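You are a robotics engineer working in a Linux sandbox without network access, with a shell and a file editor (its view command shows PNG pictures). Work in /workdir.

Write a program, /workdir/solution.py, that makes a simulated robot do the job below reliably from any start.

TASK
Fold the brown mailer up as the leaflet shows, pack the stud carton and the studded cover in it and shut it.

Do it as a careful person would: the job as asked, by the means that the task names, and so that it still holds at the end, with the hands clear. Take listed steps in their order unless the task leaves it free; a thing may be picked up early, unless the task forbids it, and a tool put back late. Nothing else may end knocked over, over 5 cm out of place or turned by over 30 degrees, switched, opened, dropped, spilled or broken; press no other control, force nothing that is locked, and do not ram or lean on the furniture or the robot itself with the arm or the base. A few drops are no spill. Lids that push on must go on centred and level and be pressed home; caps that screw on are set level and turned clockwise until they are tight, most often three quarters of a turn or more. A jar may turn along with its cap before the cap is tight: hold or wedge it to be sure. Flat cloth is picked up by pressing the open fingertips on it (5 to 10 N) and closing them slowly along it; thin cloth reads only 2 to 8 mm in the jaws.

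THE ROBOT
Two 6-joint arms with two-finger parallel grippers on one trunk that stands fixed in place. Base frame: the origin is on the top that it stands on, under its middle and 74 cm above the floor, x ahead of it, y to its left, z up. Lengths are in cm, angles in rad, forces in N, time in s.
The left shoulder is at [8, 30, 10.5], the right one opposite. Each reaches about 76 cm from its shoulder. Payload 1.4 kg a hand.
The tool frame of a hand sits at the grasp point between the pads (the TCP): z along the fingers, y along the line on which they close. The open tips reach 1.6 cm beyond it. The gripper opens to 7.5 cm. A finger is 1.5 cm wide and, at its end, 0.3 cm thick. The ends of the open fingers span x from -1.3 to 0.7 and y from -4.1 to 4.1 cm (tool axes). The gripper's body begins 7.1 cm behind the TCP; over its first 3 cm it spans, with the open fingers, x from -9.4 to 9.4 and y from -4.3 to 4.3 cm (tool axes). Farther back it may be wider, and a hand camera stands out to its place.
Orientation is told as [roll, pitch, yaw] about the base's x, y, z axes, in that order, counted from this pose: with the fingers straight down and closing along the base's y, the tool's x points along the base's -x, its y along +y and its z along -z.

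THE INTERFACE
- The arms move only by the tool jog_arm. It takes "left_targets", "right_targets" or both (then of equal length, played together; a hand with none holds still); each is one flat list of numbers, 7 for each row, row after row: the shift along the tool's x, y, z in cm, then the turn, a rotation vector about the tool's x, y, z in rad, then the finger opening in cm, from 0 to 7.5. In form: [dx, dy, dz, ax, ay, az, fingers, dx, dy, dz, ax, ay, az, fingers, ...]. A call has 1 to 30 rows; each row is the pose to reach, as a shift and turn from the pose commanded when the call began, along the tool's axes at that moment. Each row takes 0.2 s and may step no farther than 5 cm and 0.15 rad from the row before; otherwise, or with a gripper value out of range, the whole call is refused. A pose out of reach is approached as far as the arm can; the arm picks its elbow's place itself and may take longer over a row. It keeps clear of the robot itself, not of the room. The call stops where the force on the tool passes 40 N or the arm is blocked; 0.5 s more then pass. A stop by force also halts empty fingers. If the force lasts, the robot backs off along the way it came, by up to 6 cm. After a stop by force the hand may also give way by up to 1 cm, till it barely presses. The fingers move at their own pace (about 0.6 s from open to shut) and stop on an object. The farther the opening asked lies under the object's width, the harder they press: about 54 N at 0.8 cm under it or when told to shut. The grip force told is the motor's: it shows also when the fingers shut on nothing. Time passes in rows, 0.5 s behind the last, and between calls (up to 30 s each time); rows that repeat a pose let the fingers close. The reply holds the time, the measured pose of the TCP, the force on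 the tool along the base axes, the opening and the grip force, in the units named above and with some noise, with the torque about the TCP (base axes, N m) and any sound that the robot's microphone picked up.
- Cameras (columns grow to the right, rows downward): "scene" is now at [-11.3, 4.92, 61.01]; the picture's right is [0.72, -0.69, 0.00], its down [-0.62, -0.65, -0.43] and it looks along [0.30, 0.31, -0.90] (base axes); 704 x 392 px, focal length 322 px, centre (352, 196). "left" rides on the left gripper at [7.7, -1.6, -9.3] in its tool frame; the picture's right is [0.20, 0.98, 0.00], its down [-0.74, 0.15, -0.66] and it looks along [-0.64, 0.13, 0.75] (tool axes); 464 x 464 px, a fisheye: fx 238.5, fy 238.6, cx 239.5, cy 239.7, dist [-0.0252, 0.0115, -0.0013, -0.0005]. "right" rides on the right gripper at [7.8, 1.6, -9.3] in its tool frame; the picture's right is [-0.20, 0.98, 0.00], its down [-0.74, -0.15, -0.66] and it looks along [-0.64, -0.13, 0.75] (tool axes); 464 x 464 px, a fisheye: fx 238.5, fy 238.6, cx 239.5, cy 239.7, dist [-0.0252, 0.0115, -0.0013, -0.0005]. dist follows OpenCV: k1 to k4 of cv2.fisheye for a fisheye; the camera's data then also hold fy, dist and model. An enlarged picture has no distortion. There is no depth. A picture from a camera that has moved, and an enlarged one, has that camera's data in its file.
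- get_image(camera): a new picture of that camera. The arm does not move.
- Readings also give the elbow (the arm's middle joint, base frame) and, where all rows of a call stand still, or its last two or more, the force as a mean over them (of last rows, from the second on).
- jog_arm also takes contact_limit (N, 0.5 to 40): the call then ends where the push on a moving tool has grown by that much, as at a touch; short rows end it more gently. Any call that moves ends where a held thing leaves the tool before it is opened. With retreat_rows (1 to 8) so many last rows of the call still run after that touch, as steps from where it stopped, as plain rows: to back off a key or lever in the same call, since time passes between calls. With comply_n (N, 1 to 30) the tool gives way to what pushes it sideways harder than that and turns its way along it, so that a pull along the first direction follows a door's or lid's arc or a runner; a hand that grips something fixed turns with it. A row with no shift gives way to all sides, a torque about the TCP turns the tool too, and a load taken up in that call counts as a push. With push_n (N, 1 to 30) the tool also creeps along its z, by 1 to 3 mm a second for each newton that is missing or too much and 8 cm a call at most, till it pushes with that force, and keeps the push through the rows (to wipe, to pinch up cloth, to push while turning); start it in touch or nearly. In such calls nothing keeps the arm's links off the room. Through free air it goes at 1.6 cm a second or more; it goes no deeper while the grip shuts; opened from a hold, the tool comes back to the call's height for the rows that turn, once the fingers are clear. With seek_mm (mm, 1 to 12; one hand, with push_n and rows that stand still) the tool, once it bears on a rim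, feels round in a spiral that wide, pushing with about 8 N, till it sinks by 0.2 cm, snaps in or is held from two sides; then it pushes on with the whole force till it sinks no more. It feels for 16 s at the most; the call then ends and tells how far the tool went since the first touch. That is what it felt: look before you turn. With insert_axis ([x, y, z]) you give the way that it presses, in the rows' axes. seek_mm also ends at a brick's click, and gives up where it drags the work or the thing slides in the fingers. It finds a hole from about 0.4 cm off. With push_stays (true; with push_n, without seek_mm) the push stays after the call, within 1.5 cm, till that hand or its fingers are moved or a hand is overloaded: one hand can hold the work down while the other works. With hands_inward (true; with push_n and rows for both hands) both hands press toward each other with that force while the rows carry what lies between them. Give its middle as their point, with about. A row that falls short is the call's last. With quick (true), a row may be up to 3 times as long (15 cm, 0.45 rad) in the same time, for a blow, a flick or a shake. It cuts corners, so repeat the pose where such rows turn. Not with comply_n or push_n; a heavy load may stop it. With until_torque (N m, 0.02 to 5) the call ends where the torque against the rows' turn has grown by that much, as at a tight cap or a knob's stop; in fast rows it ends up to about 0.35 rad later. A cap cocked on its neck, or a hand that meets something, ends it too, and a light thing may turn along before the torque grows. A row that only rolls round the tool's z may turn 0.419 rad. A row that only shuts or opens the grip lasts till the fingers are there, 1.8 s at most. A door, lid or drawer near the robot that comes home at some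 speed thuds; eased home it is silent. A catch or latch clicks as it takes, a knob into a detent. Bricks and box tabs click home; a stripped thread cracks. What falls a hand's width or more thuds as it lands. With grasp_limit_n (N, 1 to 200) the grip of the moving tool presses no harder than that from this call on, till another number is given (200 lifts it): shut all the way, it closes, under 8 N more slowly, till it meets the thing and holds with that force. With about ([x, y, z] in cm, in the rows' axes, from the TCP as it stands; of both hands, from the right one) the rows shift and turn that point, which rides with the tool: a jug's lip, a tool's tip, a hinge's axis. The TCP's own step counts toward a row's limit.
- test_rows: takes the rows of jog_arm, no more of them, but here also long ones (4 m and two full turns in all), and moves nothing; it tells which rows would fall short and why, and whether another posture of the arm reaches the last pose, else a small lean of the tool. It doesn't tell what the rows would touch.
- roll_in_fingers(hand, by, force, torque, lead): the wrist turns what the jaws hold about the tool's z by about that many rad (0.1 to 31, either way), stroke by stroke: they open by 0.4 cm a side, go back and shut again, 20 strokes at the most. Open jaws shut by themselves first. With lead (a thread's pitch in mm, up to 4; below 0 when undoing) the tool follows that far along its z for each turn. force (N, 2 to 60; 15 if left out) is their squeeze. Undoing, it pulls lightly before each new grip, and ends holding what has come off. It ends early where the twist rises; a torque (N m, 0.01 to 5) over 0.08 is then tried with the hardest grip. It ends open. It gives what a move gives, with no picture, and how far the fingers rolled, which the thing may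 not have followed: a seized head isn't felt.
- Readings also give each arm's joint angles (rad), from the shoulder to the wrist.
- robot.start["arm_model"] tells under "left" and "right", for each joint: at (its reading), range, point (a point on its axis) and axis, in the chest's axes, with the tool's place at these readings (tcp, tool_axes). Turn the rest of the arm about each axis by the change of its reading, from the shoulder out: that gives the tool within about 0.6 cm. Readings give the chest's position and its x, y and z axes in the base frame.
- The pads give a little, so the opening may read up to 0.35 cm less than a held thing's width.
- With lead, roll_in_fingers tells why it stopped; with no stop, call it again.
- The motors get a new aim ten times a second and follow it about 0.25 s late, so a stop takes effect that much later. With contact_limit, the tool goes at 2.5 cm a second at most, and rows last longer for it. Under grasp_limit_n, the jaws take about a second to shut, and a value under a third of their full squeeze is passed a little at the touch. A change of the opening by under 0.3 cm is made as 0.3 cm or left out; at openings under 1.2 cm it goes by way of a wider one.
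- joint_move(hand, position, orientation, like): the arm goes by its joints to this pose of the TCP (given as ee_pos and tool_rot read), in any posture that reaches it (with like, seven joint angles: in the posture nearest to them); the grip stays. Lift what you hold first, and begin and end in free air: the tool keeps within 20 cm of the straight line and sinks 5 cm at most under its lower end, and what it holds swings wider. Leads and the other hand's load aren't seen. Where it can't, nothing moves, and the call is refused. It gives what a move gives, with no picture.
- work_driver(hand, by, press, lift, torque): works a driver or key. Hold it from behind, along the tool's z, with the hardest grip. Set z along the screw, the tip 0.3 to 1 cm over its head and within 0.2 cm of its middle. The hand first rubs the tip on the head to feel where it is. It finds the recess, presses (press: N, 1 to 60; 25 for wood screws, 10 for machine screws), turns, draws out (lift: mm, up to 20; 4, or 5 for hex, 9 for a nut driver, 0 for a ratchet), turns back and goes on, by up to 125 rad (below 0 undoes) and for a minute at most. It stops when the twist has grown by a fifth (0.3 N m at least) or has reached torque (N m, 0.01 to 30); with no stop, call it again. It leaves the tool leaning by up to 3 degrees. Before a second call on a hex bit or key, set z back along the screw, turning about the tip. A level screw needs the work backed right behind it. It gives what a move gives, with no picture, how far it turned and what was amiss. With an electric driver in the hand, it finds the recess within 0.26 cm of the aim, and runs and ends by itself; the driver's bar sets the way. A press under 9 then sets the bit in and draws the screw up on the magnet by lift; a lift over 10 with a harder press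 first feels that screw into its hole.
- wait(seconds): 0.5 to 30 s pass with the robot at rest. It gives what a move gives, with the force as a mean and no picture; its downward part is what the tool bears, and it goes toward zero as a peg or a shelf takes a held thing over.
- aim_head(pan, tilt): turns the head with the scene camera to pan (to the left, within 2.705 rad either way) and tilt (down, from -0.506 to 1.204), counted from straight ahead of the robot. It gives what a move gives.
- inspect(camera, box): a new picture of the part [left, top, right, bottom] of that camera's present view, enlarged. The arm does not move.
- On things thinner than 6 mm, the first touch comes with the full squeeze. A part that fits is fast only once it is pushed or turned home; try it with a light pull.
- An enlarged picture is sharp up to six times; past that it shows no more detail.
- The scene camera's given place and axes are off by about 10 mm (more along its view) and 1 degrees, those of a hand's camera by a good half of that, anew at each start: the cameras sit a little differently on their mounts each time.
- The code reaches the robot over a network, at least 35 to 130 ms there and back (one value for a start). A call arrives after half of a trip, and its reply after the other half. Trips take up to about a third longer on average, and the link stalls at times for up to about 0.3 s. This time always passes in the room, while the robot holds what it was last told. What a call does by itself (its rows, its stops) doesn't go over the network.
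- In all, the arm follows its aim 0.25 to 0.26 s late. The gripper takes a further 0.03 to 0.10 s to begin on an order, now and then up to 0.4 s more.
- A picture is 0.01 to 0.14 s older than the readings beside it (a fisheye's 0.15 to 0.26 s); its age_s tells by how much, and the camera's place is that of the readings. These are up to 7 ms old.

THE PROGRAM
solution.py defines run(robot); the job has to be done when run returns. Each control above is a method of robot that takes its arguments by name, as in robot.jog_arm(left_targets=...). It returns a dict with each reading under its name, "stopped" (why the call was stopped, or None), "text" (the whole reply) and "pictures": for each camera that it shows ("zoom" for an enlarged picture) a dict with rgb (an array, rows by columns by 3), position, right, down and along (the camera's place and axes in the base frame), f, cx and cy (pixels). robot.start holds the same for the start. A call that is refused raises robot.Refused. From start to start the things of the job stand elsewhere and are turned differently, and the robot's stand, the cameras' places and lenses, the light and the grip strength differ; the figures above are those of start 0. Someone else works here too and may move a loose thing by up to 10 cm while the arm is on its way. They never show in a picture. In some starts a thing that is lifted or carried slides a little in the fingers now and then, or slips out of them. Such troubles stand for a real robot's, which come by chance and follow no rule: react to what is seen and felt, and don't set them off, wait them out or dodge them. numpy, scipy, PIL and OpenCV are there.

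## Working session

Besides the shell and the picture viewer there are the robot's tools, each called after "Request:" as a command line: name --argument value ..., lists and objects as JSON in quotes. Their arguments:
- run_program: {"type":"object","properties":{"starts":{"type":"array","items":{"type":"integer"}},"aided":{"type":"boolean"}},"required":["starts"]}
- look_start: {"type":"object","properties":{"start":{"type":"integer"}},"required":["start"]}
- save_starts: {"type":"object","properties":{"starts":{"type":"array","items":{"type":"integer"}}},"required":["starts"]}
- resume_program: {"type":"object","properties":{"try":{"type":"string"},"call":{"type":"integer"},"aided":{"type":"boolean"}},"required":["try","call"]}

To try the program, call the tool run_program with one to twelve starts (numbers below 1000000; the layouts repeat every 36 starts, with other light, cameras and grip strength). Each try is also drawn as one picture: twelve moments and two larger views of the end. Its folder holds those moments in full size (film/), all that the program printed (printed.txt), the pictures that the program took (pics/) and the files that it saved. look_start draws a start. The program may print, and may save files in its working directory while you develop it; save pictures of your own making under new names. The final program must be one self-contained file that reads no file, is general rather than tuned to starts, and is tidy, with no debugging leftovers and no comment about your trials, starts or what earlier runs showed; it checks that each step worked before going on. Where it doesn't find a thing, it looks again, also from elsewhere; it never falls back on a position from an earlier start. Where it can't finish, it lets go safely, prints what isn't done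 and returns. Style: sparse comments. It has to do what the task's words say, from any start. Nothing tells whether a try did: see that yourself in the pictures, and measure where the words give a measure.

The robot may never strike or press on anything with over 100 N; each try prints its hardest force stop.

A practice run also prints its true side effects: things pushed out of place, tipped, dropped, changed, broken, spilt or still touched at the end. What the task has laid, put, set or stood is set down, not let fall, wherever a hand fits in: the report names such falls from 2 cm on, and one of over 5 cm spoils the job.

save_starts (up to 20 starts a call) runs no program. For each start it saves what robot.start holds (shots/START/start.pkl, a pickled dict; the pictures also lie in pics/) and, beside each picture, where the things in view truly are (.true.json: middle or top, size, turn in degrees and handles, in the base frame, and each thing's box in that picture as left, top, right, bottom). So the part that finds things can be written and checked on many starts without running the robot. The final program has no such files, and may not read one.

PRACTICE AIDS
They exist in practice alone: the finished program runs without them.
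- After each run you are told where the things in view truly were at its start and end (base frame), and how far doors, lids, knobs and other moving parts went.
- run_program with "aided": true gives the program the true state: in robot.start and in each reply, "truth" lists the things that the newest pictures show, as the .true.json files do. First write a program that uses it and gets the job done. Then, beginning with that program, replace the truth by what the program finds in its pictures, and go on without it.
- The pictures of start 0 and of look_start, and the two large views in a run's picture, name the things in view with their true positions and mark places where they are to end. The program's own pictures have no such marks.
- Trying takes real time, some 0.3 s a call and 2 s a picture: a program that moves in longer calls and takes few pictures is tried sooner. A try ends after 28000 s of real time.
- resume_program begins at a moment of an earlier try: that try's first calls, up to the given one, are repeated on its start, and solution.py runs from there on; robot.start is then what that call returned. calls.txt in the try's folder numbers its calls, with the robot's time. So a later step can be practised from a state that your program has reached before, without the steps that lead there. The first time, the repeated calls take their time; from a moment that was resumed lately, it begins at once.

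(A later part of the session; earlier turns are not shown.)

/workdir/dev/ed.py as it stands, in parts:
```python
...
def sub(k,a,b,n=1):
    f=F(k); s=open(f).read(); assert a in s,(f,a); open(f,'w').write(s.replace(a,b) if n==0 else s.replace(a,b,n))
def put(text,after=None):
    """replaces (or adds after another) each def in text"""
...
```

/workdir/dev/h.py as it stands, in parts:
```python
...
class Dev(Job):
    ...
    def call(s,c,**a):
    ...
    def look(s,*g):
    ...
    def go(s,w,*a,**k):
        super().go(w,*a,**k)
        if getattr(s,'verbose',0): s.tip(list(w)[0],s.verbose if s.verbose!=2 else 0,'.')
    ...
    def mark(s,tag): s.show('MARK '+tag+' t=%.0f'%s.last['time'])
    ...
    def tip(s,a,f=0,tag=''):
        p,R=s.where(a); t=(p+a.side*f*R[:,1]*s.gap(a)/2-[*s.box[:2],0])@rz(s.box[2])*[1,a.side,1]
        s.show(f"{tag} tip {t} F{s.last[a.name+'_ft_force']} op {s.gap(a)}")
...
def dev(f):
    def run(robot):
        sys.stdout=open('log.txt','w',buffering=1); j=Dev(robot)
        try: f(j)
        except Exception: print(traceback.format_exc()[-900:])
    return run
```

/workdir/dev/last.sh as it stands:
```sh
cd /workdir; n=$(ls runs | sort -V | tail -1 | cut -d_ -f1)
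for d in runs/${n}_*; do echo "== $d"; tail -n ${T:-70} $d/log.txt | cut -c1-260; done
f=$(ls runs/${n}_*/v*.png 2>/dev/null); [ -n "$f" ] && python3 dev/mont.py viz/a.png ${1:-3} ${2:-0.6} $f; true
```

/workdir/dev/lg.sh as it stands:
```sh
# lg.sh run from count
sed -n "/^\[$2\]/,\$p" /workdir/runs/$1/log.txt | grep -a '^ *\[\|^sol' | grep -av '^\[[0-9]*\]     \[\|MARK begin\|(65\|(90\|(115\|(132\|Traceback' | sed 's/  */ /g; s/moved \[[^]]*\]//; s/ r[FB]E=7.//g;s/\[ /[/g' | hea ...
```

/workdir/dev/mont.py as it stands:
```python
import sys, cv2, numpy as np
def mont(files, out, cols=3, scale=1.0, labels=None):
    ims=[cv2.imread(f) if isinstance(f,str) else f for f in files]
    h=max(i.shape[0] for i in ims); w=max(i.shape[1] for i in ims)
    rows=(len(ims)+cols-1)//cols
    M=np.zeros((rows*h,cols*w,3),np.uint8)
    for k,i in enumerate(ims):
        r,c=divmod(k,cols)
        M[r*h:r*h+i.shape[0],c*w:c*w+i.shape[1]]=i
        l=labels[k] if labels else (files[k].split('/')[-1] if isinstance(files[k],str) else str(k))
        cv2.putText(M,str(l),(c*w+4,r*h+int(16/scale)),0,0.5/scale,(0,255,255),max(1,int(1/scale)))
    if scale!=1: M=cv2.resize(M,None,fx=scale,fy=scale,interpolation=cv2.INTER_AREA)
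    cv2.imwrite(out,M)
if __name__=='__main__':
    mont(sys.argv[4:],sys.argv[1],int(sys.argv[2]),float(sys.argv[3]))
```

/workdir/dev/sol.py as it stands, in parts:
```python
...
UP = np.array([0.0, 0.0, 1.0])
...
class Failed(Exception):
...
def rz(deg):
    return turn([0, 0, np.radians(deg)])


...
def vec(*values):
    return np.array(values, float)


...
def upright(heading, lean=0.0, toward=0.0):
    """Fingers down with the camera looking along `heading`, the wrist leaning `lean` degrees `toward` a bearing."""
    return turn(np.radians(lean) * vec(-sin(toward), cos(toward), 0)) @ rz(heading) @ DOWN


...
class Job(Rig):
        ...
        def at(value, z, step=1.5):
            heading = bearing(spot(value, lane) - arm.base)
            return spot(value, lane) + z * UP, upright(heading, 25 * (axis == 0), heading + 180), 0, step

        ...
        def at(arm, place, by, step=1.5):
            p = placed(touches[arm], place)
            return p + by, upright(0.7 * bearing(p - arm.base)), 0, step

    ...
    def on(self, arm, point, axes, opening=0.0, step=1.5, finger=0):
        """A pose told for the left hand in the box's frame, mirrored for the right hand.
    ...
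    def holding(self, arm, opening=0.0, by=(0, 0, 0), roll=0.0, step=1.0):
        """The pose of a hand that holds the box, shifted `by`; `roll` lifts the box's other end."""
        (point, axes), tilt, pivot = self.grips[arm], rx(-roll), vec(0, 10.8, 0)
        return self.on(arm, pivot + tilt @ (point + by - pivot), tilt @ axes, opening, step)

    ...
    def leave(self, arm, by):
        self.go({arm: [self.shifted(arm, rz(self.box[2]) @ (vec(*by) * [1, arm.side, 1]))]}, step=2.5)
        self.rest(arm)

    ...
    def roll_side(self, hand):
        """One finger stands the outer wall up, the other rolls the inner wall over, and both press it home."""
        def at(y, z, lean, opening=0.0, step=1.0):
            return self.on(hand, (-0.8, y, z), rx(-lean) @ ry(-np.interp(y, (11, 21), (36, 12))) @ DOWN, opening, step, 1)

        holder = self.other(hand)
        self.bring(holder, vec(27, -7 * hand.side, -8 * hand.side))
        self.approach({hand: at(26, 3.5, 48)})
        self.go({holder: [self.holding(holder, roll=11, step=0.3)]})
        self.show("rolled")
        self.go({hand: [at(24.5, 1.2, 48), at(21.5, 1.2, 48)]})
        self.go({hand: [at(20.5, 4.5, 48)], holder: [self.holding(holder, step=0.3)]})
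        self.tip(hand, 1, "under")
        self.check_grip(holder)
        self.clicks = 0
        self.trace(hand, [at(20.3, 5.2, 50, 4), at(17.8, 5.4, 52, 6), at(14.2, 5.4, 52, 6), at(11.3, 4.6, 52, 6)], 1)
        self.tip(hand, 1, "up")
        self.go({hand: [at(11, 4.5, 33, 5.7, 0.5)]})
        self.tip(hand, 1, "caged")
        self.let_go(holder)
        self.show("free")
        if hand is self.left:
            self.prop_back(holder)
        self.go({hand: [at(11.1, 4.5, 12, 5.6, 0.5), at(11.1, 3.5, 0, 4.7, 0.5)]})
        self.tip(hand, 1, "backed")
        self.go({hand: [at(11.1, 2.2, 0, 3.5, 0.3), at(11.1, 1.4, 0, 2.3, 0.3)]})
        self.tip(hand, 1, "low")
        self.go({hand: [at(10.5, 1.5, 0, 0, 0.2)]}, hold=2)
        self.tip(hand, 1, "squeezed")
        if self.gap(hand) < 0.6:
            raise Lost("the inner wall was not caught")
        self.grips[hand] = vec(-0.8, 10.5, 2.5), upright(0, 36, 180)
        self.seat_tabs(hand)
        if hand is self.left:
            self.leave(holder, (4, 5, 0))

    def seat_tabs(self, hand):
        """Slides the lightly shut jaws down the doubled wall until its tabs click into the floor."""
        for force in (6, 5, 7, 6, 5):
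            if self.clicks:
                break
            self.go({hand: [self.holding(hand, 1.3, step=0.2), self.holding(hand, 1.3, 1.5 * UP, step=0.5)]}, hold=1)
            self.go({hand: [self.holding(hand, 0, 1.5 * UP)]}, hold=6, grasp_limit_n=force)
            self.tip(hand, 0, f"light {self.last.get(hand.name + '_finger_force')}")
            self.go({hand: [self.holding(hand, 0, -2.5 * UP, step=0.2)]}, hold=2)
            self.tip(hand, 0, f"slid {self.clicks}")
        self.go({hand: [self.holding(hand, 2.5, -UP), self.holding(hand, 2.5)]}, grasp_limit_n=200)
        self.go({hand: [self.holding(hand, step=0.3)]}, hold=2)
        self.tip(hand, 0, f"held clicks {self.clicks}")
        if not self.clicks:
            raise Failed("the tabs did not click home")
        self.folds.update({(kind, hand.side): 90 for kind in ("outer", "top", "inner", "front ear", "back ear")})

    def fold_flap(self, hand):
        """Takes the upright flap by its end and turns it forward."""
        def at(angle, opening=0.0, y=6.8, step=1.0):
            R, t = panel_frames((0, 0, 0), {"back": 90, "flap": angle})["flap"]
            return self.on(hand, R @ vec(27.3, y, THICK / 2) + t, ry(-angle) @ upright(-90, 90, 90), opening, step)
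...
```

```bash
cd /workdir; sh dev/lg.sh 064_start14 330 18 200| sed 's/l[FB]E=90 //g'; echo; sh dev/lg.sh 064_start33 400 16 200 | sed 's/l[FB]E=90 //g'; sh dev/lg.sh 064_start14 385 30 150 | sed 's/l[FB]E=90 //g' | head -12
```

```text
[330] propped tip [6.51 8.53 7.89] F[3.3, -2.4, 0.0] op 0.0 box [26.3 -6.6 -8. ] FW=82 BW=85 lOW=90 lWT=54 lIW=16
[331] backed tip [-0.23 10.34 4.27] F[-1.3, 2.6, 0.9] op 4.67 box [26.4 -7. -9. ] FW=84 BW=85 lOW=90 lWT=81 lIW=37
[332] low tip [-0.08 10.18 2.25] F[-1.1, -2.7, 4.4] op 2.19 box [26.2 -7.3 -9. ] FW=84 BW=85 lOW=90 lWT=90 lIW=72
[333] squeezed tip [-0.07 9.75 2.35] F[0.6, -2.7, 4.7] op 0.85 box [26.3 -7.8 -8. ] tilt 3 FW=83 BW=86 lOW=90 lWT=71 lIW=109
[335] light 4.7 tip [-0.91 10.59 3.63] F[0.6, 0.2, -0.1] op 1.01 box [25.7 -6. -8. ] tilt 2 FW=83 BW=83 lOW=90 lWT=69 lIW=109
[336] slid 0 tip [-0.44 10.31 1.35] F[-1.9, 2.4, 10.3] op 1.01 box [26. -6.5 -8. ] FW=83 BW=84 lOW=90 lWT=69 lIW=109
[338] light 17.9 tip [-1.03 10.75 3.61] F[-0.1, -0.1, -0.4] op 0.99 box [25.4 -5.9 -7. ] tilt 3 FW=83 BW=83 lOW=90 lWT=70 lIW=109
[339] slid 0 tip [-0.47 10.44 1.52] F[-4.1, 2.6, 11.2] op 0.92 box [25.8 -6.5 -8. ] FW=83 BW=83 lOW=90 lWT=71 lIW=109
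[341] light 6.8 tip [-0.79 10.49 3.85] F[0.3, 0.5, -0.7] op 0.92 box [25.7 -6.3 -7. ] FW=83 BW=83 lOW=90 lWT=69 lIW=111
[342] slid 0 tip [0.06 10.33 2. ] F[-3.7, 3.7, 11.8] op 0.94 box [25.9 -6.5 -8. ] FW=84 BW=84 lOW=90 lWT=77 lIW=103
[344] light 3.8 tip [-0.75 10.56 3.78] F[0.5, -0.3, 0.1] op 0.94 box [25.6 -6.3 -7. ] FW=84 BW=84 lOW=90 lWT=76 lIW=104
[345] slid 0 tip [0. 10.28 1.39] F[-0.9, 1.8, 7.0] op 0.94 box [25.8 -6.5 -7. ] FW=84 BW=84 lOW=90 lWT=78 lIW=102
[347] light 20.9 tip [-0.76 10.53 3.9 ] F[-0.7, 1.0, -0.1] op 0.9 box [25.1 -6.2 -7. ] FW=84 BW=84 lOW=90 lWT=77 lIW=103
[348] slid 0 tip [0.39 9.82 3.5 ] F[-6.8, 3.6, 19.9] op 0.92 box [26. -7. -8.] FW=84 BW=84 lOW=90 lWT=78 lIW=102
[350] held clicks 0 tip [-0.93 10.46 2.41] F[-1.8, 0.3, 0.2] op 0.85 box [26. -6.4 -8. ] FW=84 BW=84 lOW=90 lWT=77 lIW=103
sol.Failed: the tabs did not click home
[356] LOOK 0.023 err [0.17 -0.55 -0.13]  FW=90/84 BW=87/86 lOW=90/90 lWT=46/76 lIW=45/103 1.1s
[358] LOOK 0.009 err [0.2 -0.67 0. ]  FW=90/84 BW=87/86 0.3s

[400] backed tip [-0.32 10.44 4.26] F[0.3, 3.3, 1.3] op 4.69 box [26.4 -7.6 -10. ] FW=86 BW=85 lOW=90 lWT=94 lIW=21
[401] low tip [0.01 10.08 2.56] F[0.6, -3.3, 5.7] op 2.44 box [26.4 -8.1 -10. ] FW=86 BW=86 lFE=89 lBE=89 lOW=89 lWT=97 lIW=60
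[402] squeezed tip [0.04 9.42 2.65] F[-0.4, -2.1, 3.6] op 1.3 box [26.4 -8.7 -9. ] FW=86 BW=87 lOW=89 lWT=74 lIW=98
[404] light 5.8 tip [-1.04 10.27 3.68] F[-0.4, -0.3, -2.2] op 1.38 box [26.1 -7. -9. ] tilt 1 FW=86 BW=86 lOW=89 lWT=74 lIW=97
[405] slid 0 tip [0.12 9.28 2.44] F[-2.9, 2.6, 12.6] op 1.43 box [26.7 -8.1 -11. ] FW=85 BW=87 lOW=89 lWT=74 lIW=97
[407] light 5.5 tip [-1.02 10.49 3.89] F[0.0, -0.7, -2.3] op 1.38 box [25.9 -6.7 -9. ] tilt 3 FW=85 BW=87 lOW=89 lWT=73 lIW=99
[408] slid 0 tip [-0.06 9.51 2.06] F[-1.1, 0.8, 12.5] op 1.41 box [26.6 -7.9 -10. ] FW=85 BW=87 lOW=89 lWT=73 lIW=99
[410] light 5.1 tip [-0.95 10.44 3.69] F[-1.3, 0.6, -1.9] op 1.36 box [25.8 -6.7 -9. ] tilt 3 FW=85 BW=87 lOW=89 lWT=72 lIW=101
[411] slid 0 tip [-0.28 9.65 1.81] F[-3.8, 2.7, 10.5] op 1.4 box [26.4 -7.7 -9. ] FW=85 BW=86 lOW=89 lWT=72 lIW=101
[413] light 4.8 tip [-1.09 10.61 3.75] F[-0.3, -0.2, -3.1] op 1.36 box [25.7 -6.5 -9. ] tilt 4 FW=85 BW=86 lOW=89 lWT=72 lIW=102
[414] slid 0 tip [-0.28 9.7 1.59] F[-2.9, 2.0, 9.6] op 1.38 box [26.3 -7.6 -9. ] FW=85 BW=86 lOW=89 lWT=72 lIW=102
[416] light 4.3 tip [-0.98 10.62 3.75] F[0.5, -0.5, -2.7] op 1.36 box [25.6 -6.5 -9. ] tilt 4 FW=85 BW=86 lOW=90 lWT=71 lIW=103
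[417] slid 0 tip [-0.53 9.9 1.39] F[-1.2, 3.0, 8.1] op 1.36 box [26.1 -7.3 -9. ] FW=85 BW=86 lOW=90 lWT=71 lIW=103
[419] held clicks 0 tip [-0.81 10.29 2.52] F[-0.7, -0.1, -0.7] op 0.87 box [26.2 -7.3 -9. ] FW=85 BW=86 lOW=90 lWT=71 lIW=109
sol.Failed: the tabs did not click home
[425] LOOK 0.022 err [0.25 0.07 0.62]  FW=91/85 BW=88/86 lOW=91/90 lWT=46/70 lIW=45/109 1.0s
[385] held clicks 2 tip [-0.89 10.42 2.47] F[-0.6, 0.4, -0.3] op 0.9 box [27.4 -6.9 -11. ] FW=87 BW=90 lOW=90 lWT=80 lIW=101
[388] LOOK 0.016 err [0.3 -0.37 -0.45]  FW=90/87 BW=91/90 1.1s
[390] LOOK 0.015 err [0.41 -0.17 0.32]  FW=90/87 BW=91/90 0.3s
[392] rolled box [27.2 7.6 10. ] tilt 12 FW=87 BW=90 lOW=90 lWT=80 lIW=101
[394] under tip [-0.82 20.76 4.14] F[2.3, -2.1, -2.5] op 0.0 box [27.4 7.3 11. ] tilt 2 FW=87 BW=90 lOW=90 rOW=12 lWT=80 rWT=11 lIW=101 
[398] up tip [-0.21 12.08 4.87] F[3.6, -7.2, 5.2] op 6.05 box [27.6 8.9 14. ] FW=87 BW=90 rFE=85 rBE=84 lOW=90 rOW=23 lWT=79 rWT=118 lIW
[399] caged tip [-0.11 12.02 4.69] F[-0.4, -6.1, 0.3] op 5.75 box [27.6 8.9 14. ] FW=87 BW=90 rFE=82 rBE=82 lOW=90 rOW=21 lWT=79 rWT=118
 [401] MOVED box [26.5 11.9 14. ] [26.6 13.6 12. ]
[401] free box [26.6 13.6 12. ] FW=87 BW=88 lOW=90 rOW=8 lWT=78 rWT=72 lIW=101 rIW=2
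[402] backed tip [-0.94 11.13 3.59] F[0.2, -1.8, -0.6] op 4.74 box [26.5 14.4 11. ] FW=87 BW=88 lOW=90 rOW=8 lWT=78 rWT=69 lIW=101 rIW=2
[403] low tip [-1.06 11.19 1.15] F[-0.5, 0.8, 0.2] op 2.3 box [26.4 14.8 10. ] FW=87 BW=88 lOW=90 rOW=6 lWT=78 rWT=67 lIW=101 rIW=2
[404] squeezed tip [-1.06 10.43 1.41] F[2.3, 3.2, 0.9] op 0.23 box [26.4 13.9 11. ] FW=87 BW=88 lOW=90 rOW=8 lWT=78 rWT=79 lIW=101 rIW=3
```

```bash
cd /workdir; cat > solution.py <<'E'
import sys; sys.path.insert(0,'/workdir/dev')
from h import *
def main(j):
    self=j; hand=j.left; arm=j.right
    def st(t): j.tip(hand,0,f"{t} c{j.clicks} g{j.last['left_finger_force']}")
    self.grips[hand] = vec(-0.8, 10.5, 2.5), upright(0, 36, 180)
    j.go({arm:[self.on(arm, (5.7, 8.5, 8), rz(-8) @ upright(0, 55, 90), 0, .4)]}); j.tip(arm,0,'prop')
    self.go({hand: [self.holding(hand, 0, -3.3 * UP, step=0.4)]}); st('push')
    for f in (16,12,9,6):
        self.go({hand: [self.holding(hand, 0, -3.3 * UP)]},hold=2,grasp_limit_n=f); st(f)
        if j.clicks: break
    self.go({hand: [self.holding(hand, 0, -1.5 * UP,step=.4)]},grasp_limit_n=200); st('ease')
run=dev(main)
E
```

```text
(no output)
```

Request:
resume_program --try "072_start4" --call 285 --aided true

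```text
start 4: the program ran to its end; ended at 584 s after 7 calls; force stops 0; side effects: spares box lid is still touched; spares box left side is still touched; spares box left inner is still touched; picture: runs/074_start4/film.png
truly, at the start (base frame, cm): brown mailer middle [22.8, 8.7, 0.2], turned 63.0 degrees; stud carton middle [27.4, 37.9, 1.0], turned -33.0 degrees; brown mailer inside top [22.4, 8.9, 0.3], turned 63.0 degrees; studded cover middle [10.5, 47.9, 0.9], turned 165.0 degrees; brown mailer right inner wall middle [32.2, 27.0, 0.2], turned to 0.0 degrees (shut 90.0, open 0.0); brown mailer right wall top middle [30.7, 24.1, 0.2], turned to 0.0 degrees (shut 90.0, open 0.0); brown mailer right outer wall middle [29.1, 21.1, 0.2], turned to 0.0 degrees (shut 90.0, open 0.0); brown mailer right front ear middle [36.9, 16.3, 0.2], turned to -0.0 degrees (shut 90.0, open 0.0); brown mailer right back ear middle [20.7, 24.6, 0.2], turned to 0.0 degrees (shut 90.0, open 0.0); brown mailer front wall middle [31.0, 4.5, 0.2], turned to 0.0 degrees (shut 90.0, open 0.0); brown mailer left front ear middle [24.8, -7.2, 0.2], turned to -0.0 degrees (shut 90.0, open 0.0); brown mailer right lid wing middle [11.9, 27.7, 0.2], turned to 0.0 degrees (shut 90.0, open 0.0); brown mailer back wall middle [14.6, 12.9, 0.2], turned to -0.0 degrees (shut 90.0, open 0.0); brown mailer left inner wall middle [13.4, -9.7, 0.2], turned to 0.0 degrees (shut 90.0, open 0.0); brown mailer left wall top middle [14.9, -6.7, 0.2], turned to 0.0 degrees (shut 90.0, open 0.0); brown mailer left outer wall middle [16.5, -3.7, 0.2], turned to 0.0 degrees (shut 90.0, open 0.0)
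truly, at the end (base frame, cm): brown mailer middle [26.3, -8.2, 0.6], turned -99.0 degrees; stud carton middle [27.4, 37.9, 1.0], turned -33.0 degrees; brown mailer inside top [26.7, -8.2, 0.8], turned -99.0 degrees; studded cover middle [10.5, 47.9, 0.9], turned 165.0 degrees; brown mailer left inner wall middle [28.0, 2.0, 3.6], turned to 108.3 degrees (shut 90.0, open 0.0); brown mailer left outer wall middle [28.1, 2.6, 3.3], turned to 89.9 degrees (shut 90.0, open 0.0); brown mailer left wall top middle [28.1, 2.4, 6.4], turned to 71.8 degrees (shut 90.0, open 0.0); brown mailer left front ear middle [24.5, 2.9, 3.4], turned to 89.6 degrees (shut 90.0, open 0.0); brown mailer left back ear middle [31.5, 1.7, 3.2], turned to 89.6 degrees (shut 90.0, open 0.0); brown mailer right lid wing middle [31.0, -20.6, 13.2], turned to 1.3 degrees (shut 90.0, open 0.0); brown mailer right back ear middle [28.1, -19.7, 4.1], turned to 74.1 degrees (shut 90.0, open 0.0); brown mailer lid middle [33.0, -8.8, 12.6], turned to 0.6 degrees (shut 90.0, open 0.0); brown mailer back wall middle [32.5, -9.1, 3.6], turned to 87.5 degrees (shut 90.0, open 0.0); brown mailer left lid wing middle [34.9, 3.0, 12.3], turned to 0.6 degrees (shut 90.0, open 0.0); brown mailer right outer wall middle [24.0, -21.9, 1.2], turned to -0.4 degrees (shut 90.0, open 0.0); brown mailer front wall middle [20.0, -7.0, 3.7], turned to 85.8 degrees (shut 90.0, open 0.0)
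truly, parts that move: brown mailer right inner wall turns from 90 (shut) to 0 (open) degrees: 0 at the start, 0 to 0 on the way, 0 at the end; brown mailer right wall top turns from 90 (shut) to 0 (open) degrees: 0 at the start, 0 to 0 on the way, 0 at the end; brown mailer right outer wall turns from 90 (shut) to 0 (open) degrees: 0 at the start, -0.4 to 0 on the way, -0.4 at the end; brown mailer right front ear turns from 90 (shut) to 0 (open) degrees: -0 at the start, -0 to -0 on the way, -0 at the end; brown mailer right back ear turns from 90 (shut) to 0 (open) degrees: 0 at the start, 0 to 74.1 on the way, 74.1 at the end; brown mailer front wall turns from 90 (shut) to 0 (open) degrees: 0 at the start, 0 to 85.8 on the way, 85.8 at the end; brown mailer left front ear turns from 90 (shut) to 0 (open) degrees: -0 at the start, -0 to 89.6 on the way, 89.6 at the end; brown mailer right lid wing turns from 90 (shut) to 0 (open) degrees: 0 at the start, 0 to 1.3 on the way, 1.3 at the end
```

```bash
cd /workdir; sh dev/last.sh 3 0.9
```

```text
== runs/074_start4
[286] prop tip [6.38 8.51 7.72] F[4.5, -1.3, -0.5] op 0.0 box [26.3 -8.3 -9. ] tilt 3 FW=86 BW=87 lFE=90 rFE=71 lBE=90 rBE=74 lOW=90 lWT=71 lIW=109
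[287] push c0 g41.2 tip [0.08 9.32 2.5 ] F[-5.3, 3.3, 21.0] op 0.86 box [26.3 -8.3 -9. ] tilt 3 FW=86 BW=87 lFE=90 rFE=71 lBE=90 rBE=74 lOW=90 lWT=72 lIW=109
[288] 16 c0 g40.8 tip [0.12 9.28 2.49] F[-6.0, 3.0, 20.3] op 0.86 box [26.4 -8.3 -9. ] tilt 3 FW=86 BW=87 lFE=90 rFE=71 lBE=90 rBE=74 lOW=90 lWT=72 lIW=108
[289] 12 c0 g40.7 tip [0.14 9.3  2.46] F[-4.9, 4.0, 18.8] op 0.86 box [26.4 -8.3 -9. ] tilt 3 FW=86 BW=87 lFE=90 rFE=71 lBE=90 rBE=74 lOW=90 lWT=72 lIW=108
[290] 9 c0 g41.1 tip [0.17 9.27 2.48] F[-4.8, 3.2, 18.7] op 0.86 box [26.4 -8.3 -9. ] tilt 3 FW=86 BW=87 lFE=90 rFE=71 lBE=90 rBE=74 lOW=90 lWT=72 lIW=108
[291] 6 c0 g40.7 tip [0.22 9.26 2.51] F[-5.0, 3.7, 18.1] op 0.86 box [26.4 -8.3 -9. ] tilt 3 FW=86 BW=87 lFE=90 rFE=71 lBE=90 rBE=74 lOW=90 lWT=72 lIW=108
[292] ease c0 g41.1 tip [0.1  9.32 2.73] F[-2.5, 1.2, 0.1] op 0.86 box [26.3 -8.2 -9. ] tilt 2 FW=86 BW=88 lFE=90 rFE=71 lBE=90 rBE=74 lOW=90 lWT=72 lIW=108
```

```bash
cd /workdir; cat > solution.py <<'E'
import sys; sys.path.insert(0,'/workdir/dev')
from h import *
def main(j):
    self=j; hand=j.left; arm=j.right
    def st(t): j.tip(hand,0,f"{t} c{j.clicks} g{j.last['left_finger_force']}")
    self.grips[hand] = vec(-0.8, 10.5, 2.5), upright(0, 36, 180)
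    j.go({arm:[self.on(arm, (5.7, 8.5, 8), rz(-8) @ upright(0, 55, 90), 0, .4)],hand:[self.holding(hand,1.25,.7*UP,step=.3)]},hold=2); st('prop')
    self.go({hand: [self.holding(hand, 0, .7 * UP)]},hold=2); st('sq')
    self.go({hand: [self.holding(hand, 0, (-.8,.6,-3), step=0.4)]}); st('push')
    for o,f in ((.35,14),(0,11),(.35,8),(0,5)):
        self.go({hand: [self.holding(hand, o, (-.8,.6,-3))]},hold=2,grasp_limit_n=f); st(f)
        if j.clicks: break
    self.go({hand: [self.holding(hand, 0, -1 * UP,step=.4)]},grasp_limit_n=200); st('ease')
run=dev(main)
E
sed -i 's/cut -c1-260/sed "s\/  *\/ \/g; s\/ [lr][FB]E=\\(7.\\|90\\)\/\/g" | cut -c1-260/' dev/last.sh
```

```text
(no output)
```

Request:
resume_program --try "072_start4" --call 285 --aided true

```text
start 4: the program ran to its end; ended at 588 s after 8 calls; force stops 0; side effects: spares box lid is still touched; spares box left side is still touched; spares box left inner is still touched; picture: runs/075_start4/film.png
truly, at the start (base frame, cm): brown mailer middle [22.8, 8.7, 0.2], turned 63.0 degrees; stud carton middle [27.4, 37.9, 1.0], turned -33.0 degrees; brown mailer inside top [22.4, 8.9, 0.3], turned 63.0 degrees; studded cover middle [10.5, 47.9, 0.9], turned 165.0 degrees; brown mailer right inner wall middle [32.2, 27.0, 0.2], turned to 0.0 degrees (shut 90.0, open 0.0); brown mailer right wall top middle [30.7, 24.1, 0.2], turned to 0.0 degrees (shut 90.0, open 0.0); brown mailer right outer wall middle [29.1, 21.1, 0.2], turned to 0.0 degrees (shut 90.0, open 0.0); brown mailer right front ear middle [36.9, 16.3, 0.2], turned to -0.0 degrees (shut 90.0, open 0.0); brown mailer right back ear middle [20.7, 24.6, 0.2], turned to 0.0 degrees (shut 90.0, open 0.0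); brown mailer front wall middle [31.0, 4.5, 0.2], turned to 0.0 degrees (shut 90.0, open 0.0); brown mailer left front ear middle [24.8, -7.2, 0.2], turned to -0.0 degrees (shut 90.0, open 0.0); brown mailer right lid wing middle [11.9, 27.7, 0.2], turned to 0.0 degrees (shut 90.0, open 0.0); brown mailer back wall middle [14.6, 12.9, 0.2], turned to -0.0 degrees (shut 90.0, open 0.0); brown mailer left inner wall middle [13.4, -9.7, 0.2], turned to 0.0 degrees (shut 90.0, open 0.0); brown mailer left wall top middle [14.9, -6.7, 0.2], turned to 0.0 degrees (shut 90.0, open 0.0); brown mailer left outer wall middle [16.5, -3.7, 0.2], turned to 0.0 degrees (shut 90.0, open 0.0)
truly, at the end (base frame, cm): brown mailer middle [26.1, -7.0, 0.3], turned -99.0 degrees; stud carton middle [27.4, 37.9, 1.0], turned -33.0 degrees; brown mailer inside top [26.5, -7.1, 0.5], turned -99.0 degrees; studded cover middle [10.5, 47.9, 0.9], turned 165.0 degrees; brown mailer left inner wall middle [27.8, 3.0, 3.6], turned to 109.3 degrees (shut 90.0, open 0.0); brown mailer left outer wall middle [27.8, 3.7, 3.4], turned to 90.2 degrees (shut 90.0, open 0.0); brown mailer left wall top middle [27.9, 3.3, 6.5], turned to 70.8 degrees (shut 90.0, open 0.0); brown mailer left front ear middle [24.2, 3.9, 3.5], turned to 89.8 degrees (shut 90.0, open 0.0); brown mailer left back ear middle [31.2, 2.8, 3.2], turned to 89.8 degrees (shut 90.0, open 0.0); brown mailer right lid wing middle [30.7, -19.8, 12.4], turned to 1.3 degrees (shut 90.0, open 0.0); brown mailer right back ear middle [28.0, -18.7, 3.2], turned to 74.0 degrees (shut 90.0, open 0.0); brown mailer lid middle [32.6, -8.0, 12.2], turned to 0.5 degrees (shut 90.0, open 0.0); brown mailer left lid wing middle [34.4, 3.8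, 12.3], turned to 0.6 degrees (shut 90.0, open 0.0); brown mailer back wall middle [32.3, -8.0, 3.2], turned to 89.2 degrees (shut 90.0, open 0.0); brown mailer right outer wall middle [24.0, -20.8, 0.4], turned to 0.7 degrees (shut 90.0, open 0.0); brown mailer front wall middle [19.9, -6.1, 3.5], turned to 85.6 degrees (shut 90.0, open 0.0)
truly, parts that move: brown mailer right inner wall turns from 90 (shut) to 0 (open) degrees: 0 at the start, 0 to 0 on the way, 0 at the end; brown mailer right wall top turns from 90 (shut) to 0 (open) degrees: 0 at the start, 0 to 0 on the way, 0 at the end; brown mailer right outer wall turns from 90 (shut) to 0 (open) degrees: 0 at the start, -0.4 to 0.8 on the way, 0.7 at the end; brown mailer right front ear turns from 90 (shut) to 0 (open) degrees: -0 at the start, -0 to -0 on the way, -0 at the end; brown mailer right back ear turns from 90 (shut) to 0 (open) degrees: 0 at the start, 0 to 74.1 on the way, 74 at the end; brown mailer front wall turns from 90 (shut) to 0 (open) degrees: 0 at the start, 0 to 85.8 on the way, 85.6 at the end; brown mailer left front ear turns from 90 (shut) to 0 (open) degrees: -0 at the start, -0 to 89.8 on the way, 89.8 at the end; brown mailer right lid wing turns from 90 (shut) to 0 (open) degrees: 0 at the start, 0 to 1.3 on the way, 1.3 at the end
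```

```bash
cd /workdir; sh dev/last.sh 3 0.9
```

```text
== runs/075_start4
[286] prop c0 g4.7 tip [-0.84 10.52 3.05] F[-0.5, 0.3, -2.4] op 1.17 box [25.7 -6.7 -9. ] tilt 1 FW=86 BW=86 lOW=90 lWT=70 lIW=105
[287] sq c0 g42.0 tip [-0.98 10.69 2.98] F[-0.2, 0.8, -0.2] op 0.86 box [25.6 -6.6 -9. ] tilt 1 FW=86 BW=87 lOW=90 lWT=70 lIW=110
[288] push c0 g42.5 tip [-0.8 10.6 2.55] F[-5.5, 2.3, 20.9] op 0.86 box [25.7 -6.7 -9. ] FW=86 BW=87 lOW=90 lWT=70 lIW=110
[289] 14 c0 g41.8 tip [-0.8 10.59 2.59] F[-5.5, 2.6, 22.2] op 0.86 box [25.7 -6.7 -9. ] FW=86 BW=87 lOW=90 lWT=70 lIW=110
[290] 11 c0 g42.2 tip [-0.8 10.59 2.59] F[-4.6, 3.9, 19.4] op 0.86 box [25.7 -6.7 -9. ] FW=86 BW=87 lOW=90 lWT=70 lIW=110
[291] 8 c0 g41.5 tip [-0.77 10.55 2.61] F[-5.3, 3.7, 18.9] op 0.86 box [25.7 -6.7 -9. ] FW=86 BW=87 lOW=90 lWT=70 lIW=110
[292] 5 c0 g42.0 tip [-0.78 10.57 2.54] F[-5.0, 2.5, 18.9] op 0.86 box [25.8 -6.7 -9. ] FW=86 BW=87 lOW=90 lWT=70 lIW=110
[293] ease c0 g42.2 tip [-0.27 10.35 2.79] F[-2.8, 3.5, 2.0] op 0.86 box [26.1 -7. -9. ] tilt 2 FW=86 BW=89 lOW=90 lWT=71 lIW=109
```

```bash
cd /workdir; cat > /tmp/e.py <<'E'
import sys; sys.path.insert(0,'/workdir/dev')
from ed import *
put('''
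    def seat_tabs(self, hand):
        """Slides the lightly shut jaws down the doubled wall until its tabs click into the floor.

        Each stroke brings the back wall a little harder against its prop.
        """
        for force, ahead in zip((7, 6, 8, 7, 9, 6, 8, 10), np.linspace(1, 3, 8)):
            if self.clicks:
                break
            self.go({hand: [self.holding(hand, 1.3, (ahead, 0, 0), step=0.3), self.holding(hand, 1.3, (ahead, 0, 1.5))]}, hold=1)
            self.go({hand: [self.holding(hand, 0, (ahead, 0, 1.5))]}, hold=6, grasp_limit_n=force)
            self.tip(hand, 0, f"light {self.last.get(hand.name + '_finger_force')}")
            self.go({hand: [self.holding(hand, 0, (ahead, 0.3, -2.8), step=0.25)]}, hold=2)
            self.tip(hand, 0, f"slid {self.clicks}")
        if not self.clicks:
            raise Failed("the tabs did not click home")
        self.go({hand: [self.holding(hand, 0, -UP), self.holding(hand, 2.5, -UP), self.holding(hand, 2.5)]})
        self.go({hand: [self.holding(hand, step=0.3)]}, hold=2, grasp_limit_n=200)
        self.tip(hand, 0, f"held clicks {self.clicks}")
        self.folds.update({(kind, hand.side): 90 for kind in ("outer", "top", "inner", "front ear", "back ear")})
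''')
sub('50','''at(24.5, 1.2, 48), at(21.5, 1.2, 48)]})
        self.go({hand: [at(20.5, 4.5, 48)]''','''at(24.5, 1.2, 48), at(21.2, 1.2, 48)]})
        self.go({hand: [at(19.6, 4.3, 48)]''')
sub('50','[at(20.3, 5.2, 50, 4), at(17.8, 5.4, 52, 6), at(14.2, 5.4, 52, 6), at(11.3, 4.6, 52, 6)]','[at(19.2, 4.9, 50, 3.3), at(17, 5, 52, 5.4), at(14, 5, 52, 6), at(11.3, 4.6, 52, 6)]')
sub('50','''[at(10.5, 1.5, 0, 0, 0.2)]}, hold=2)''','''[at(10.5, 1.5, 0, 0, 0.2)]}, hold=15)''')
E
python3 /tmp/e.py; cat > solution.py <<'E'
import sys; sys.path.insert(0,'/workdir/dev')
from h import *
def main(j):
    self=j; hand=j.left; arm=j.right
    self.grips[hand] = vec(-0.8, 10.5, 2.5), upright(0, 36, 180)
    j.call('wait',seconds=2.5)
    j.seat_tabs(hand); j.leave(arm,(4,5,0)); j.look(); j.mark('left done')
    j.verbose=1
    j.roll_side(j.right); j.verbose=0; j.look(); j.mark('tray')
run=dev(main)
E
```

```text
(no output)
```

Request:
resume_program --try "072_start4" --call 285 --aided true

```text
start 4: the program ran to its end; ended at 671 s after 37 calls; force stops 0; side effects: spares box right inner is still touched; picture: runs/076_start4/film.png
truly, at the start (base frame, cm): brown mailer middle [22.8, 8.7, 0.2], turned 63.0 degrees; stud carton middle [27.4, 37.9, 1.0], turned -33.0 degrees; brown mailer inside top [22.4, 8.9, 0.3], turned 63.0 degrees; studded cover middle [10.5, 47.9, 0.9], turned 165.0 degrees; brown mailer right inner wall middle [32.2, 27.0, 0.2], turned to 0.0 degrees (shut 90.0, open 0.0); brown mailer right wall top middle [30.7, 24.1, 0.2], turned to 0.0 degrees (shut 90.0, open 0.0); brown mailer right outer wall middle [29.1, 21.1, 0.2], turned to 0.0 degrees (shut 90.0, open 0.0); brown mailer right front ear middle [36.9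, 16.3, 0.2], turned to -0.0 degrees (shut 90.0, open 0.0); brown mailer right back ear middle [20.7, 24.6, 0.2], turned to 0.0 degrees (shut 90.0, open 0.0); brown mailer front wall middle [31.0, 4.5, 0.2], turned to 0.0 degrees (shut 90.0, open 0.0); brown mailer left front ear middle [24.8, -7.2, 0.2], turned to -0.0 degrees (shut 90.0, open 0.0); brown mailer right lid wing middle [11.9, 27.7, 0.2], turned to 0.0 degrees (shut 90.0, open 0.0); brown mailer back wall middle [14.6, 12.9, 0.2], turned to -0.0 degrees (shut 90.0, open 0.0); brown mailer left inner wall middle [13.4, -9.7, 0.2], turned to 0.0 degrees (shut 90.0, open 0.0); brown mailer left wall top middle [14.9, -6.7, 0.2], turned to 0.0 degrees (shut 90.0, open 0.0); brown mailer left outer wall middle [16.5, -3.7, 0.2], turned to 0.0 degrees (shut 90.0, open 0.0)
truly, at the end (base frame, cm): brown mailer middle [25.5, 12.7, 0.2], turned -81.0 degrees; stud carton middle [27.4, 37.9, 1.0], turned -33.0 degrees; brown mailer inside top [25.9, 12.8, 0.3], turned -81.0 degrees; studded cover middle [10.5, 47.9, 0.9], turned 165.0 degrees; brown mailer right inner wall middle [28.2, -4.0, 3.9], turned to 3.6 degrees (shut 90.0, open 0.0); brown mailer right wall top middle [28.2, -4.0, 0.6], turned to 85.8 degrees (shut 90.0, open 0.0); brown mailer right outer wall middle [27.7, -1.0, 0.2], turned to 0.8 degrees (shut 90.0, open 0.0); brown mailer right front ear middle [23.6, 0.2, 3.1], turned to 55.2 degrees (shut 90.0, open 0.0); brown mailer right back ear middle [30.8, 2.2, 3.1], turned to 74.4 degrees (shut 90.0, open 0.0); brown mailer right lid wing middle [33.6, 1.9, 12.4], turned to 1.2 degrees (shut 90.0, open 0.0); brown mailer front wall middle [19.5, 11.8, 3.2], turned to 90.1 degrees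 (shut 90.0, open 0.0); brown mailer back wall middle [31.7, 13.7, 3.2], turned to 88.9 degrees (shut 90.0, open 0.0); brown mailer lid middle [31.8, 13.7, 12.2], turned to 0.3 degrees (shut 90.0, open 0.0); brown mailer left lid wing middle [29.9, 25.5, 12.4], turned to 0.5 degrees (shut 90.0, open 0.0); brown mailer left wall top middle [23.9, 23.1, 6.3], turned to 80.2 degrees (shut 90.0, open 0.0); brown mailer left outer wall middle [23.8, 23.4, 3.2], turned to 89.6 degrees (shut 90.0, open 0.0)
truly, parts that move: brown mailer right inner wall turns from 90 (shut) to 0 (open) degrees: 0 at the start, 0 to 13.9 on the way, 3.6 at the end; brown mailer right wall top turns from 90 (shut) to 0 (open) degrees: 0 at the start, 0 to 130.8 on the way, 85.8 at the end; brown mailer right outer wall turns from 90 (shut) to 0 (open) degrees: 0 at the start, -0.4 to 14.2 on the way, 0.8 at the end; brown mailer right front ear turns from 90 (shut) to 0 (open) degrees: -0 at the start, -0 to 80.1 on the way, 55.2 at the end; brown mailer right back ear turns from 90 (shut) to 0 (open) degrees: 0 at the start, 0 to 79.9 on the way, 74.4 at the end; brown mailer front wall turns from 90 (shut) to 0 (open) degrees: 0 at the start, 0 to 90.1 on the way, 90.1 at the end; brown mailer left front ear turns from 90 (shut) to 0 (open) degrees: -0 at the start, -0 to 90 on the way, 89.5 at the end; brown mailer right lid wing turns from 90 (shut) to 0 (open) degrees: 0 at the start, 0 to 1.3 on the way, 1.2 at the end
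```

```bash
cd /workdir; sh dev/last.sh 3 0.9 | awk '!s[$1]++'
```

```text
== runs/076_start4
[288] light 5.0 tip [ 0.07 10.5 3.85] F[-0.8, 0.3, 0.6] op 1.15 box [26.5 -6.7 -9. ] tilt 3 FW=86 BW=87 lOW=90 rOW=2 lWT=70 lIW=105
[289] slid 0 tip [1.06 9.85 1.86] F[-3.1, 2.3, 12.2] op 1.22 box [ 26.9 -7.5 -11. ] FW=86 BW=87 lOW=90 lWT=70 lIW=106
[291] light 3.8 tip [ 0.27 10.77 3.64] F[0.2, -1.2, 1.0] op 1.13 box [26.4 -6.4 -9. ] tilt 4 FW=86 BW=87 lOW=90 lWT=70 lIW=107
[292] slid 0 tip [ 0.78 10.53 0.96] F[-2.2, 0.6, 9.0] op 1.15 box [26.6 -6.8 -9. ] FW=86 BW=87 lOW=90 lWT=70 lIW=108
[294] light 5.4 tip [ 0.45 10.8 3.44] F[-1.3, -0.4, -0.4] op 0.92 box [26.4 -6.6 -8. ] tilt 2 FW=86 BW=86 lOW=90 lWT=71 lIW=109
[295] slid 0 tip [ 0.76 10.64 0.6 ] F[-1.1, 0.5, 7.5] op 0.94 box [26.5 -6.8 -9. ] FW=85 BW=86 lOW=90 lWT=79 lIW=101
[297] light 30.1 tip [ 1.05 10.4 3.78] F[-1.2, -0.1, -0.3] op 0.88 box [26.4 -7. -9. ] FW=85 BW=86 lOW=90 lWT=79 lIW=101
[298] slid 0 tip [2.29 9.71 3.61] F[-6.3, 3.8, 20.6] op 0.9 box [ 27. -7.8 -11. ] tilt 1 FW=85 BW=88 lOW=90 lWT=80 lIW=101
 [299] TXT ['heard: click, click']
[300] light 26.8 tip [ 1.21 10.46 4.06] F[-0.2, -0.5, -0.3] op 0.92 box [ 27. -7. -10.] FW=88 BW=88 lOW=90 lWT=80 lIW=100
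[301] slid 2 tip [2.57 9.61 3.78] F[-6.8, 2.9, 21.3] op 0.94 box [ 27.7 -8. -12. ] tilt 1 FW=88 BW=90 lOW=90 lWT=80 lIW=100
[303] held clicks 2 tip [-0.67 10.53 2.59] F[-0.3, 0.7, -0.7] op 0.86 box [27.1 -6.9 -9. ] FW=88 BW=90 lOW=90 lWT=81 lIW=100
[306] LOOK 0.015 err [ 0.23 0.16 -0.31] moved [ 0.57 -0.04 -1.02] FW=90/88 BW=92/90 0.3s
[307] . tip [-1.24 10.57 2.57] F[0.8, -2.5, 1.1] op 0.86 box [27.1 6.3 8. ] tilt 1 FW=88 BW=90 lOW=90 lWT=81 lIW=100
[308] LOOK 0.015 err [0.15 0.31 0.81] moved [ 0.25 -0.39 0.81] FW=90/88 BW=92/90 0.2s
[310] . tip [-1.44 11.65 2.5 ] F[0.3, 0.0, 1.5] op 0.86 box [26.9 6.8 8. ] tilt 11 FW=88 BW=90 lOW=90 lWT=80 lIW=100
[311] . tip [-0.92 21.26 1.11] F[3.3, -1.5, -1.2] op 0.0 box [26.9 6.8 8. ] tilt 11 FW=88 BW=90 lOW=90 lWT=80 lIW=100
[312] . tip [-0.78 19.85 3.59] F[2.2, -1.5, -0.7] op 0.0 box [27. 6.7 9. ] tilt 1 FW=88 BW=90 lOW=90 rOW=14 lWT=81 rWT=12 lIW=100 rIW=11
[313] . tip [-0.75 19.95 3.83] F[2.7, -4.3, -2.8] op 3.28 box [27.1 6.6 9. ] tilt 2 FW=88 BW=90 lOW=90 rOW=14 lWT=81 rWT=44 lIW=99 rIW=14
[314] . tip [-0.88 16.75 5.57] F[4.9, -2.1, 1.2] op 5.42 box [27.1 7.2 9. ] FW=88 BW=90 lOW=90 rOW=8 lWT=80 rWT=67 lIW=100 rIW=8
[315] . tip [-0.78 14.11 4.85] F[2.0, -2.7, 0.6] op 6.05 box [27.1 7.3 9. ] FW=88 BW=90 lOW=90 rOW=10 lWT=80 rWT=100 lIW=100 rIW=10
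[316] . tip [-0.56 11.4 4.8 ] F[3.5, -1.6, 0.5] op 6.03 box [27.1 7.4 10. ] FW=88 BW=90 rFE=80 rBE=80 lOW=90 rOW=7 lWT=80 rWT=128 lIW=100 rIW=9
[317] . tip [-0.49 11.16 4.63] F[-2.5, -2.7, -0.9] op 5.74 box [27.1 7.4 10. ] FW=88 BW=90 lOW=90 rOW=3 lWT=80 rWT=131 lIW=100 rIW=8
[318] . tip [-2.55 13.71 9. ] F[0.9, 1.5, -3.0] op 3.96 box [27.1 7.6 9. ] FW=88 BW=90 lOW=90 lWT=80 rWT=130 lIW=99 rIW=8
[319] free box [27.1 7.7 9. ] FW=88 BW=89 lOW=90 lWT=80 rWT=130 lIW=99 rIW=8
[320] . tip [-0.68 11.32 3.56] F[-1.5, -3.3, -0.3] op 4.73 box [27. 11.8 6. ] FW=88 BW=89 rFE=66 lOW=90 lWT=80 rWT=91 lIW=99 rIW=3
[321] . tip [-0.51 11.08 1.45] F[0.7, 1.8, 1.6] op 2.36 box [26.8 12.6 5. ] FW=90 BW=89 rFE=34 lOW=90 lWT=80 rWT=85 lIW=99 rIW=2
[322] . tip [-0.81 10.61 1.23] F[0.5, 2.8, 0.5] op 0.2 box [25.5 12.7 9. ] FW=90 BW=89 rFE=55 lOW=90 lWT=80 rWT=86 lIW=99 rIW=4
Traceback (most recent call last):
 File "/workdir/dev/h.py", line 110, in run
 try: f(j)
 ~^^^
sol.Lost: the inner wall was not caught
```

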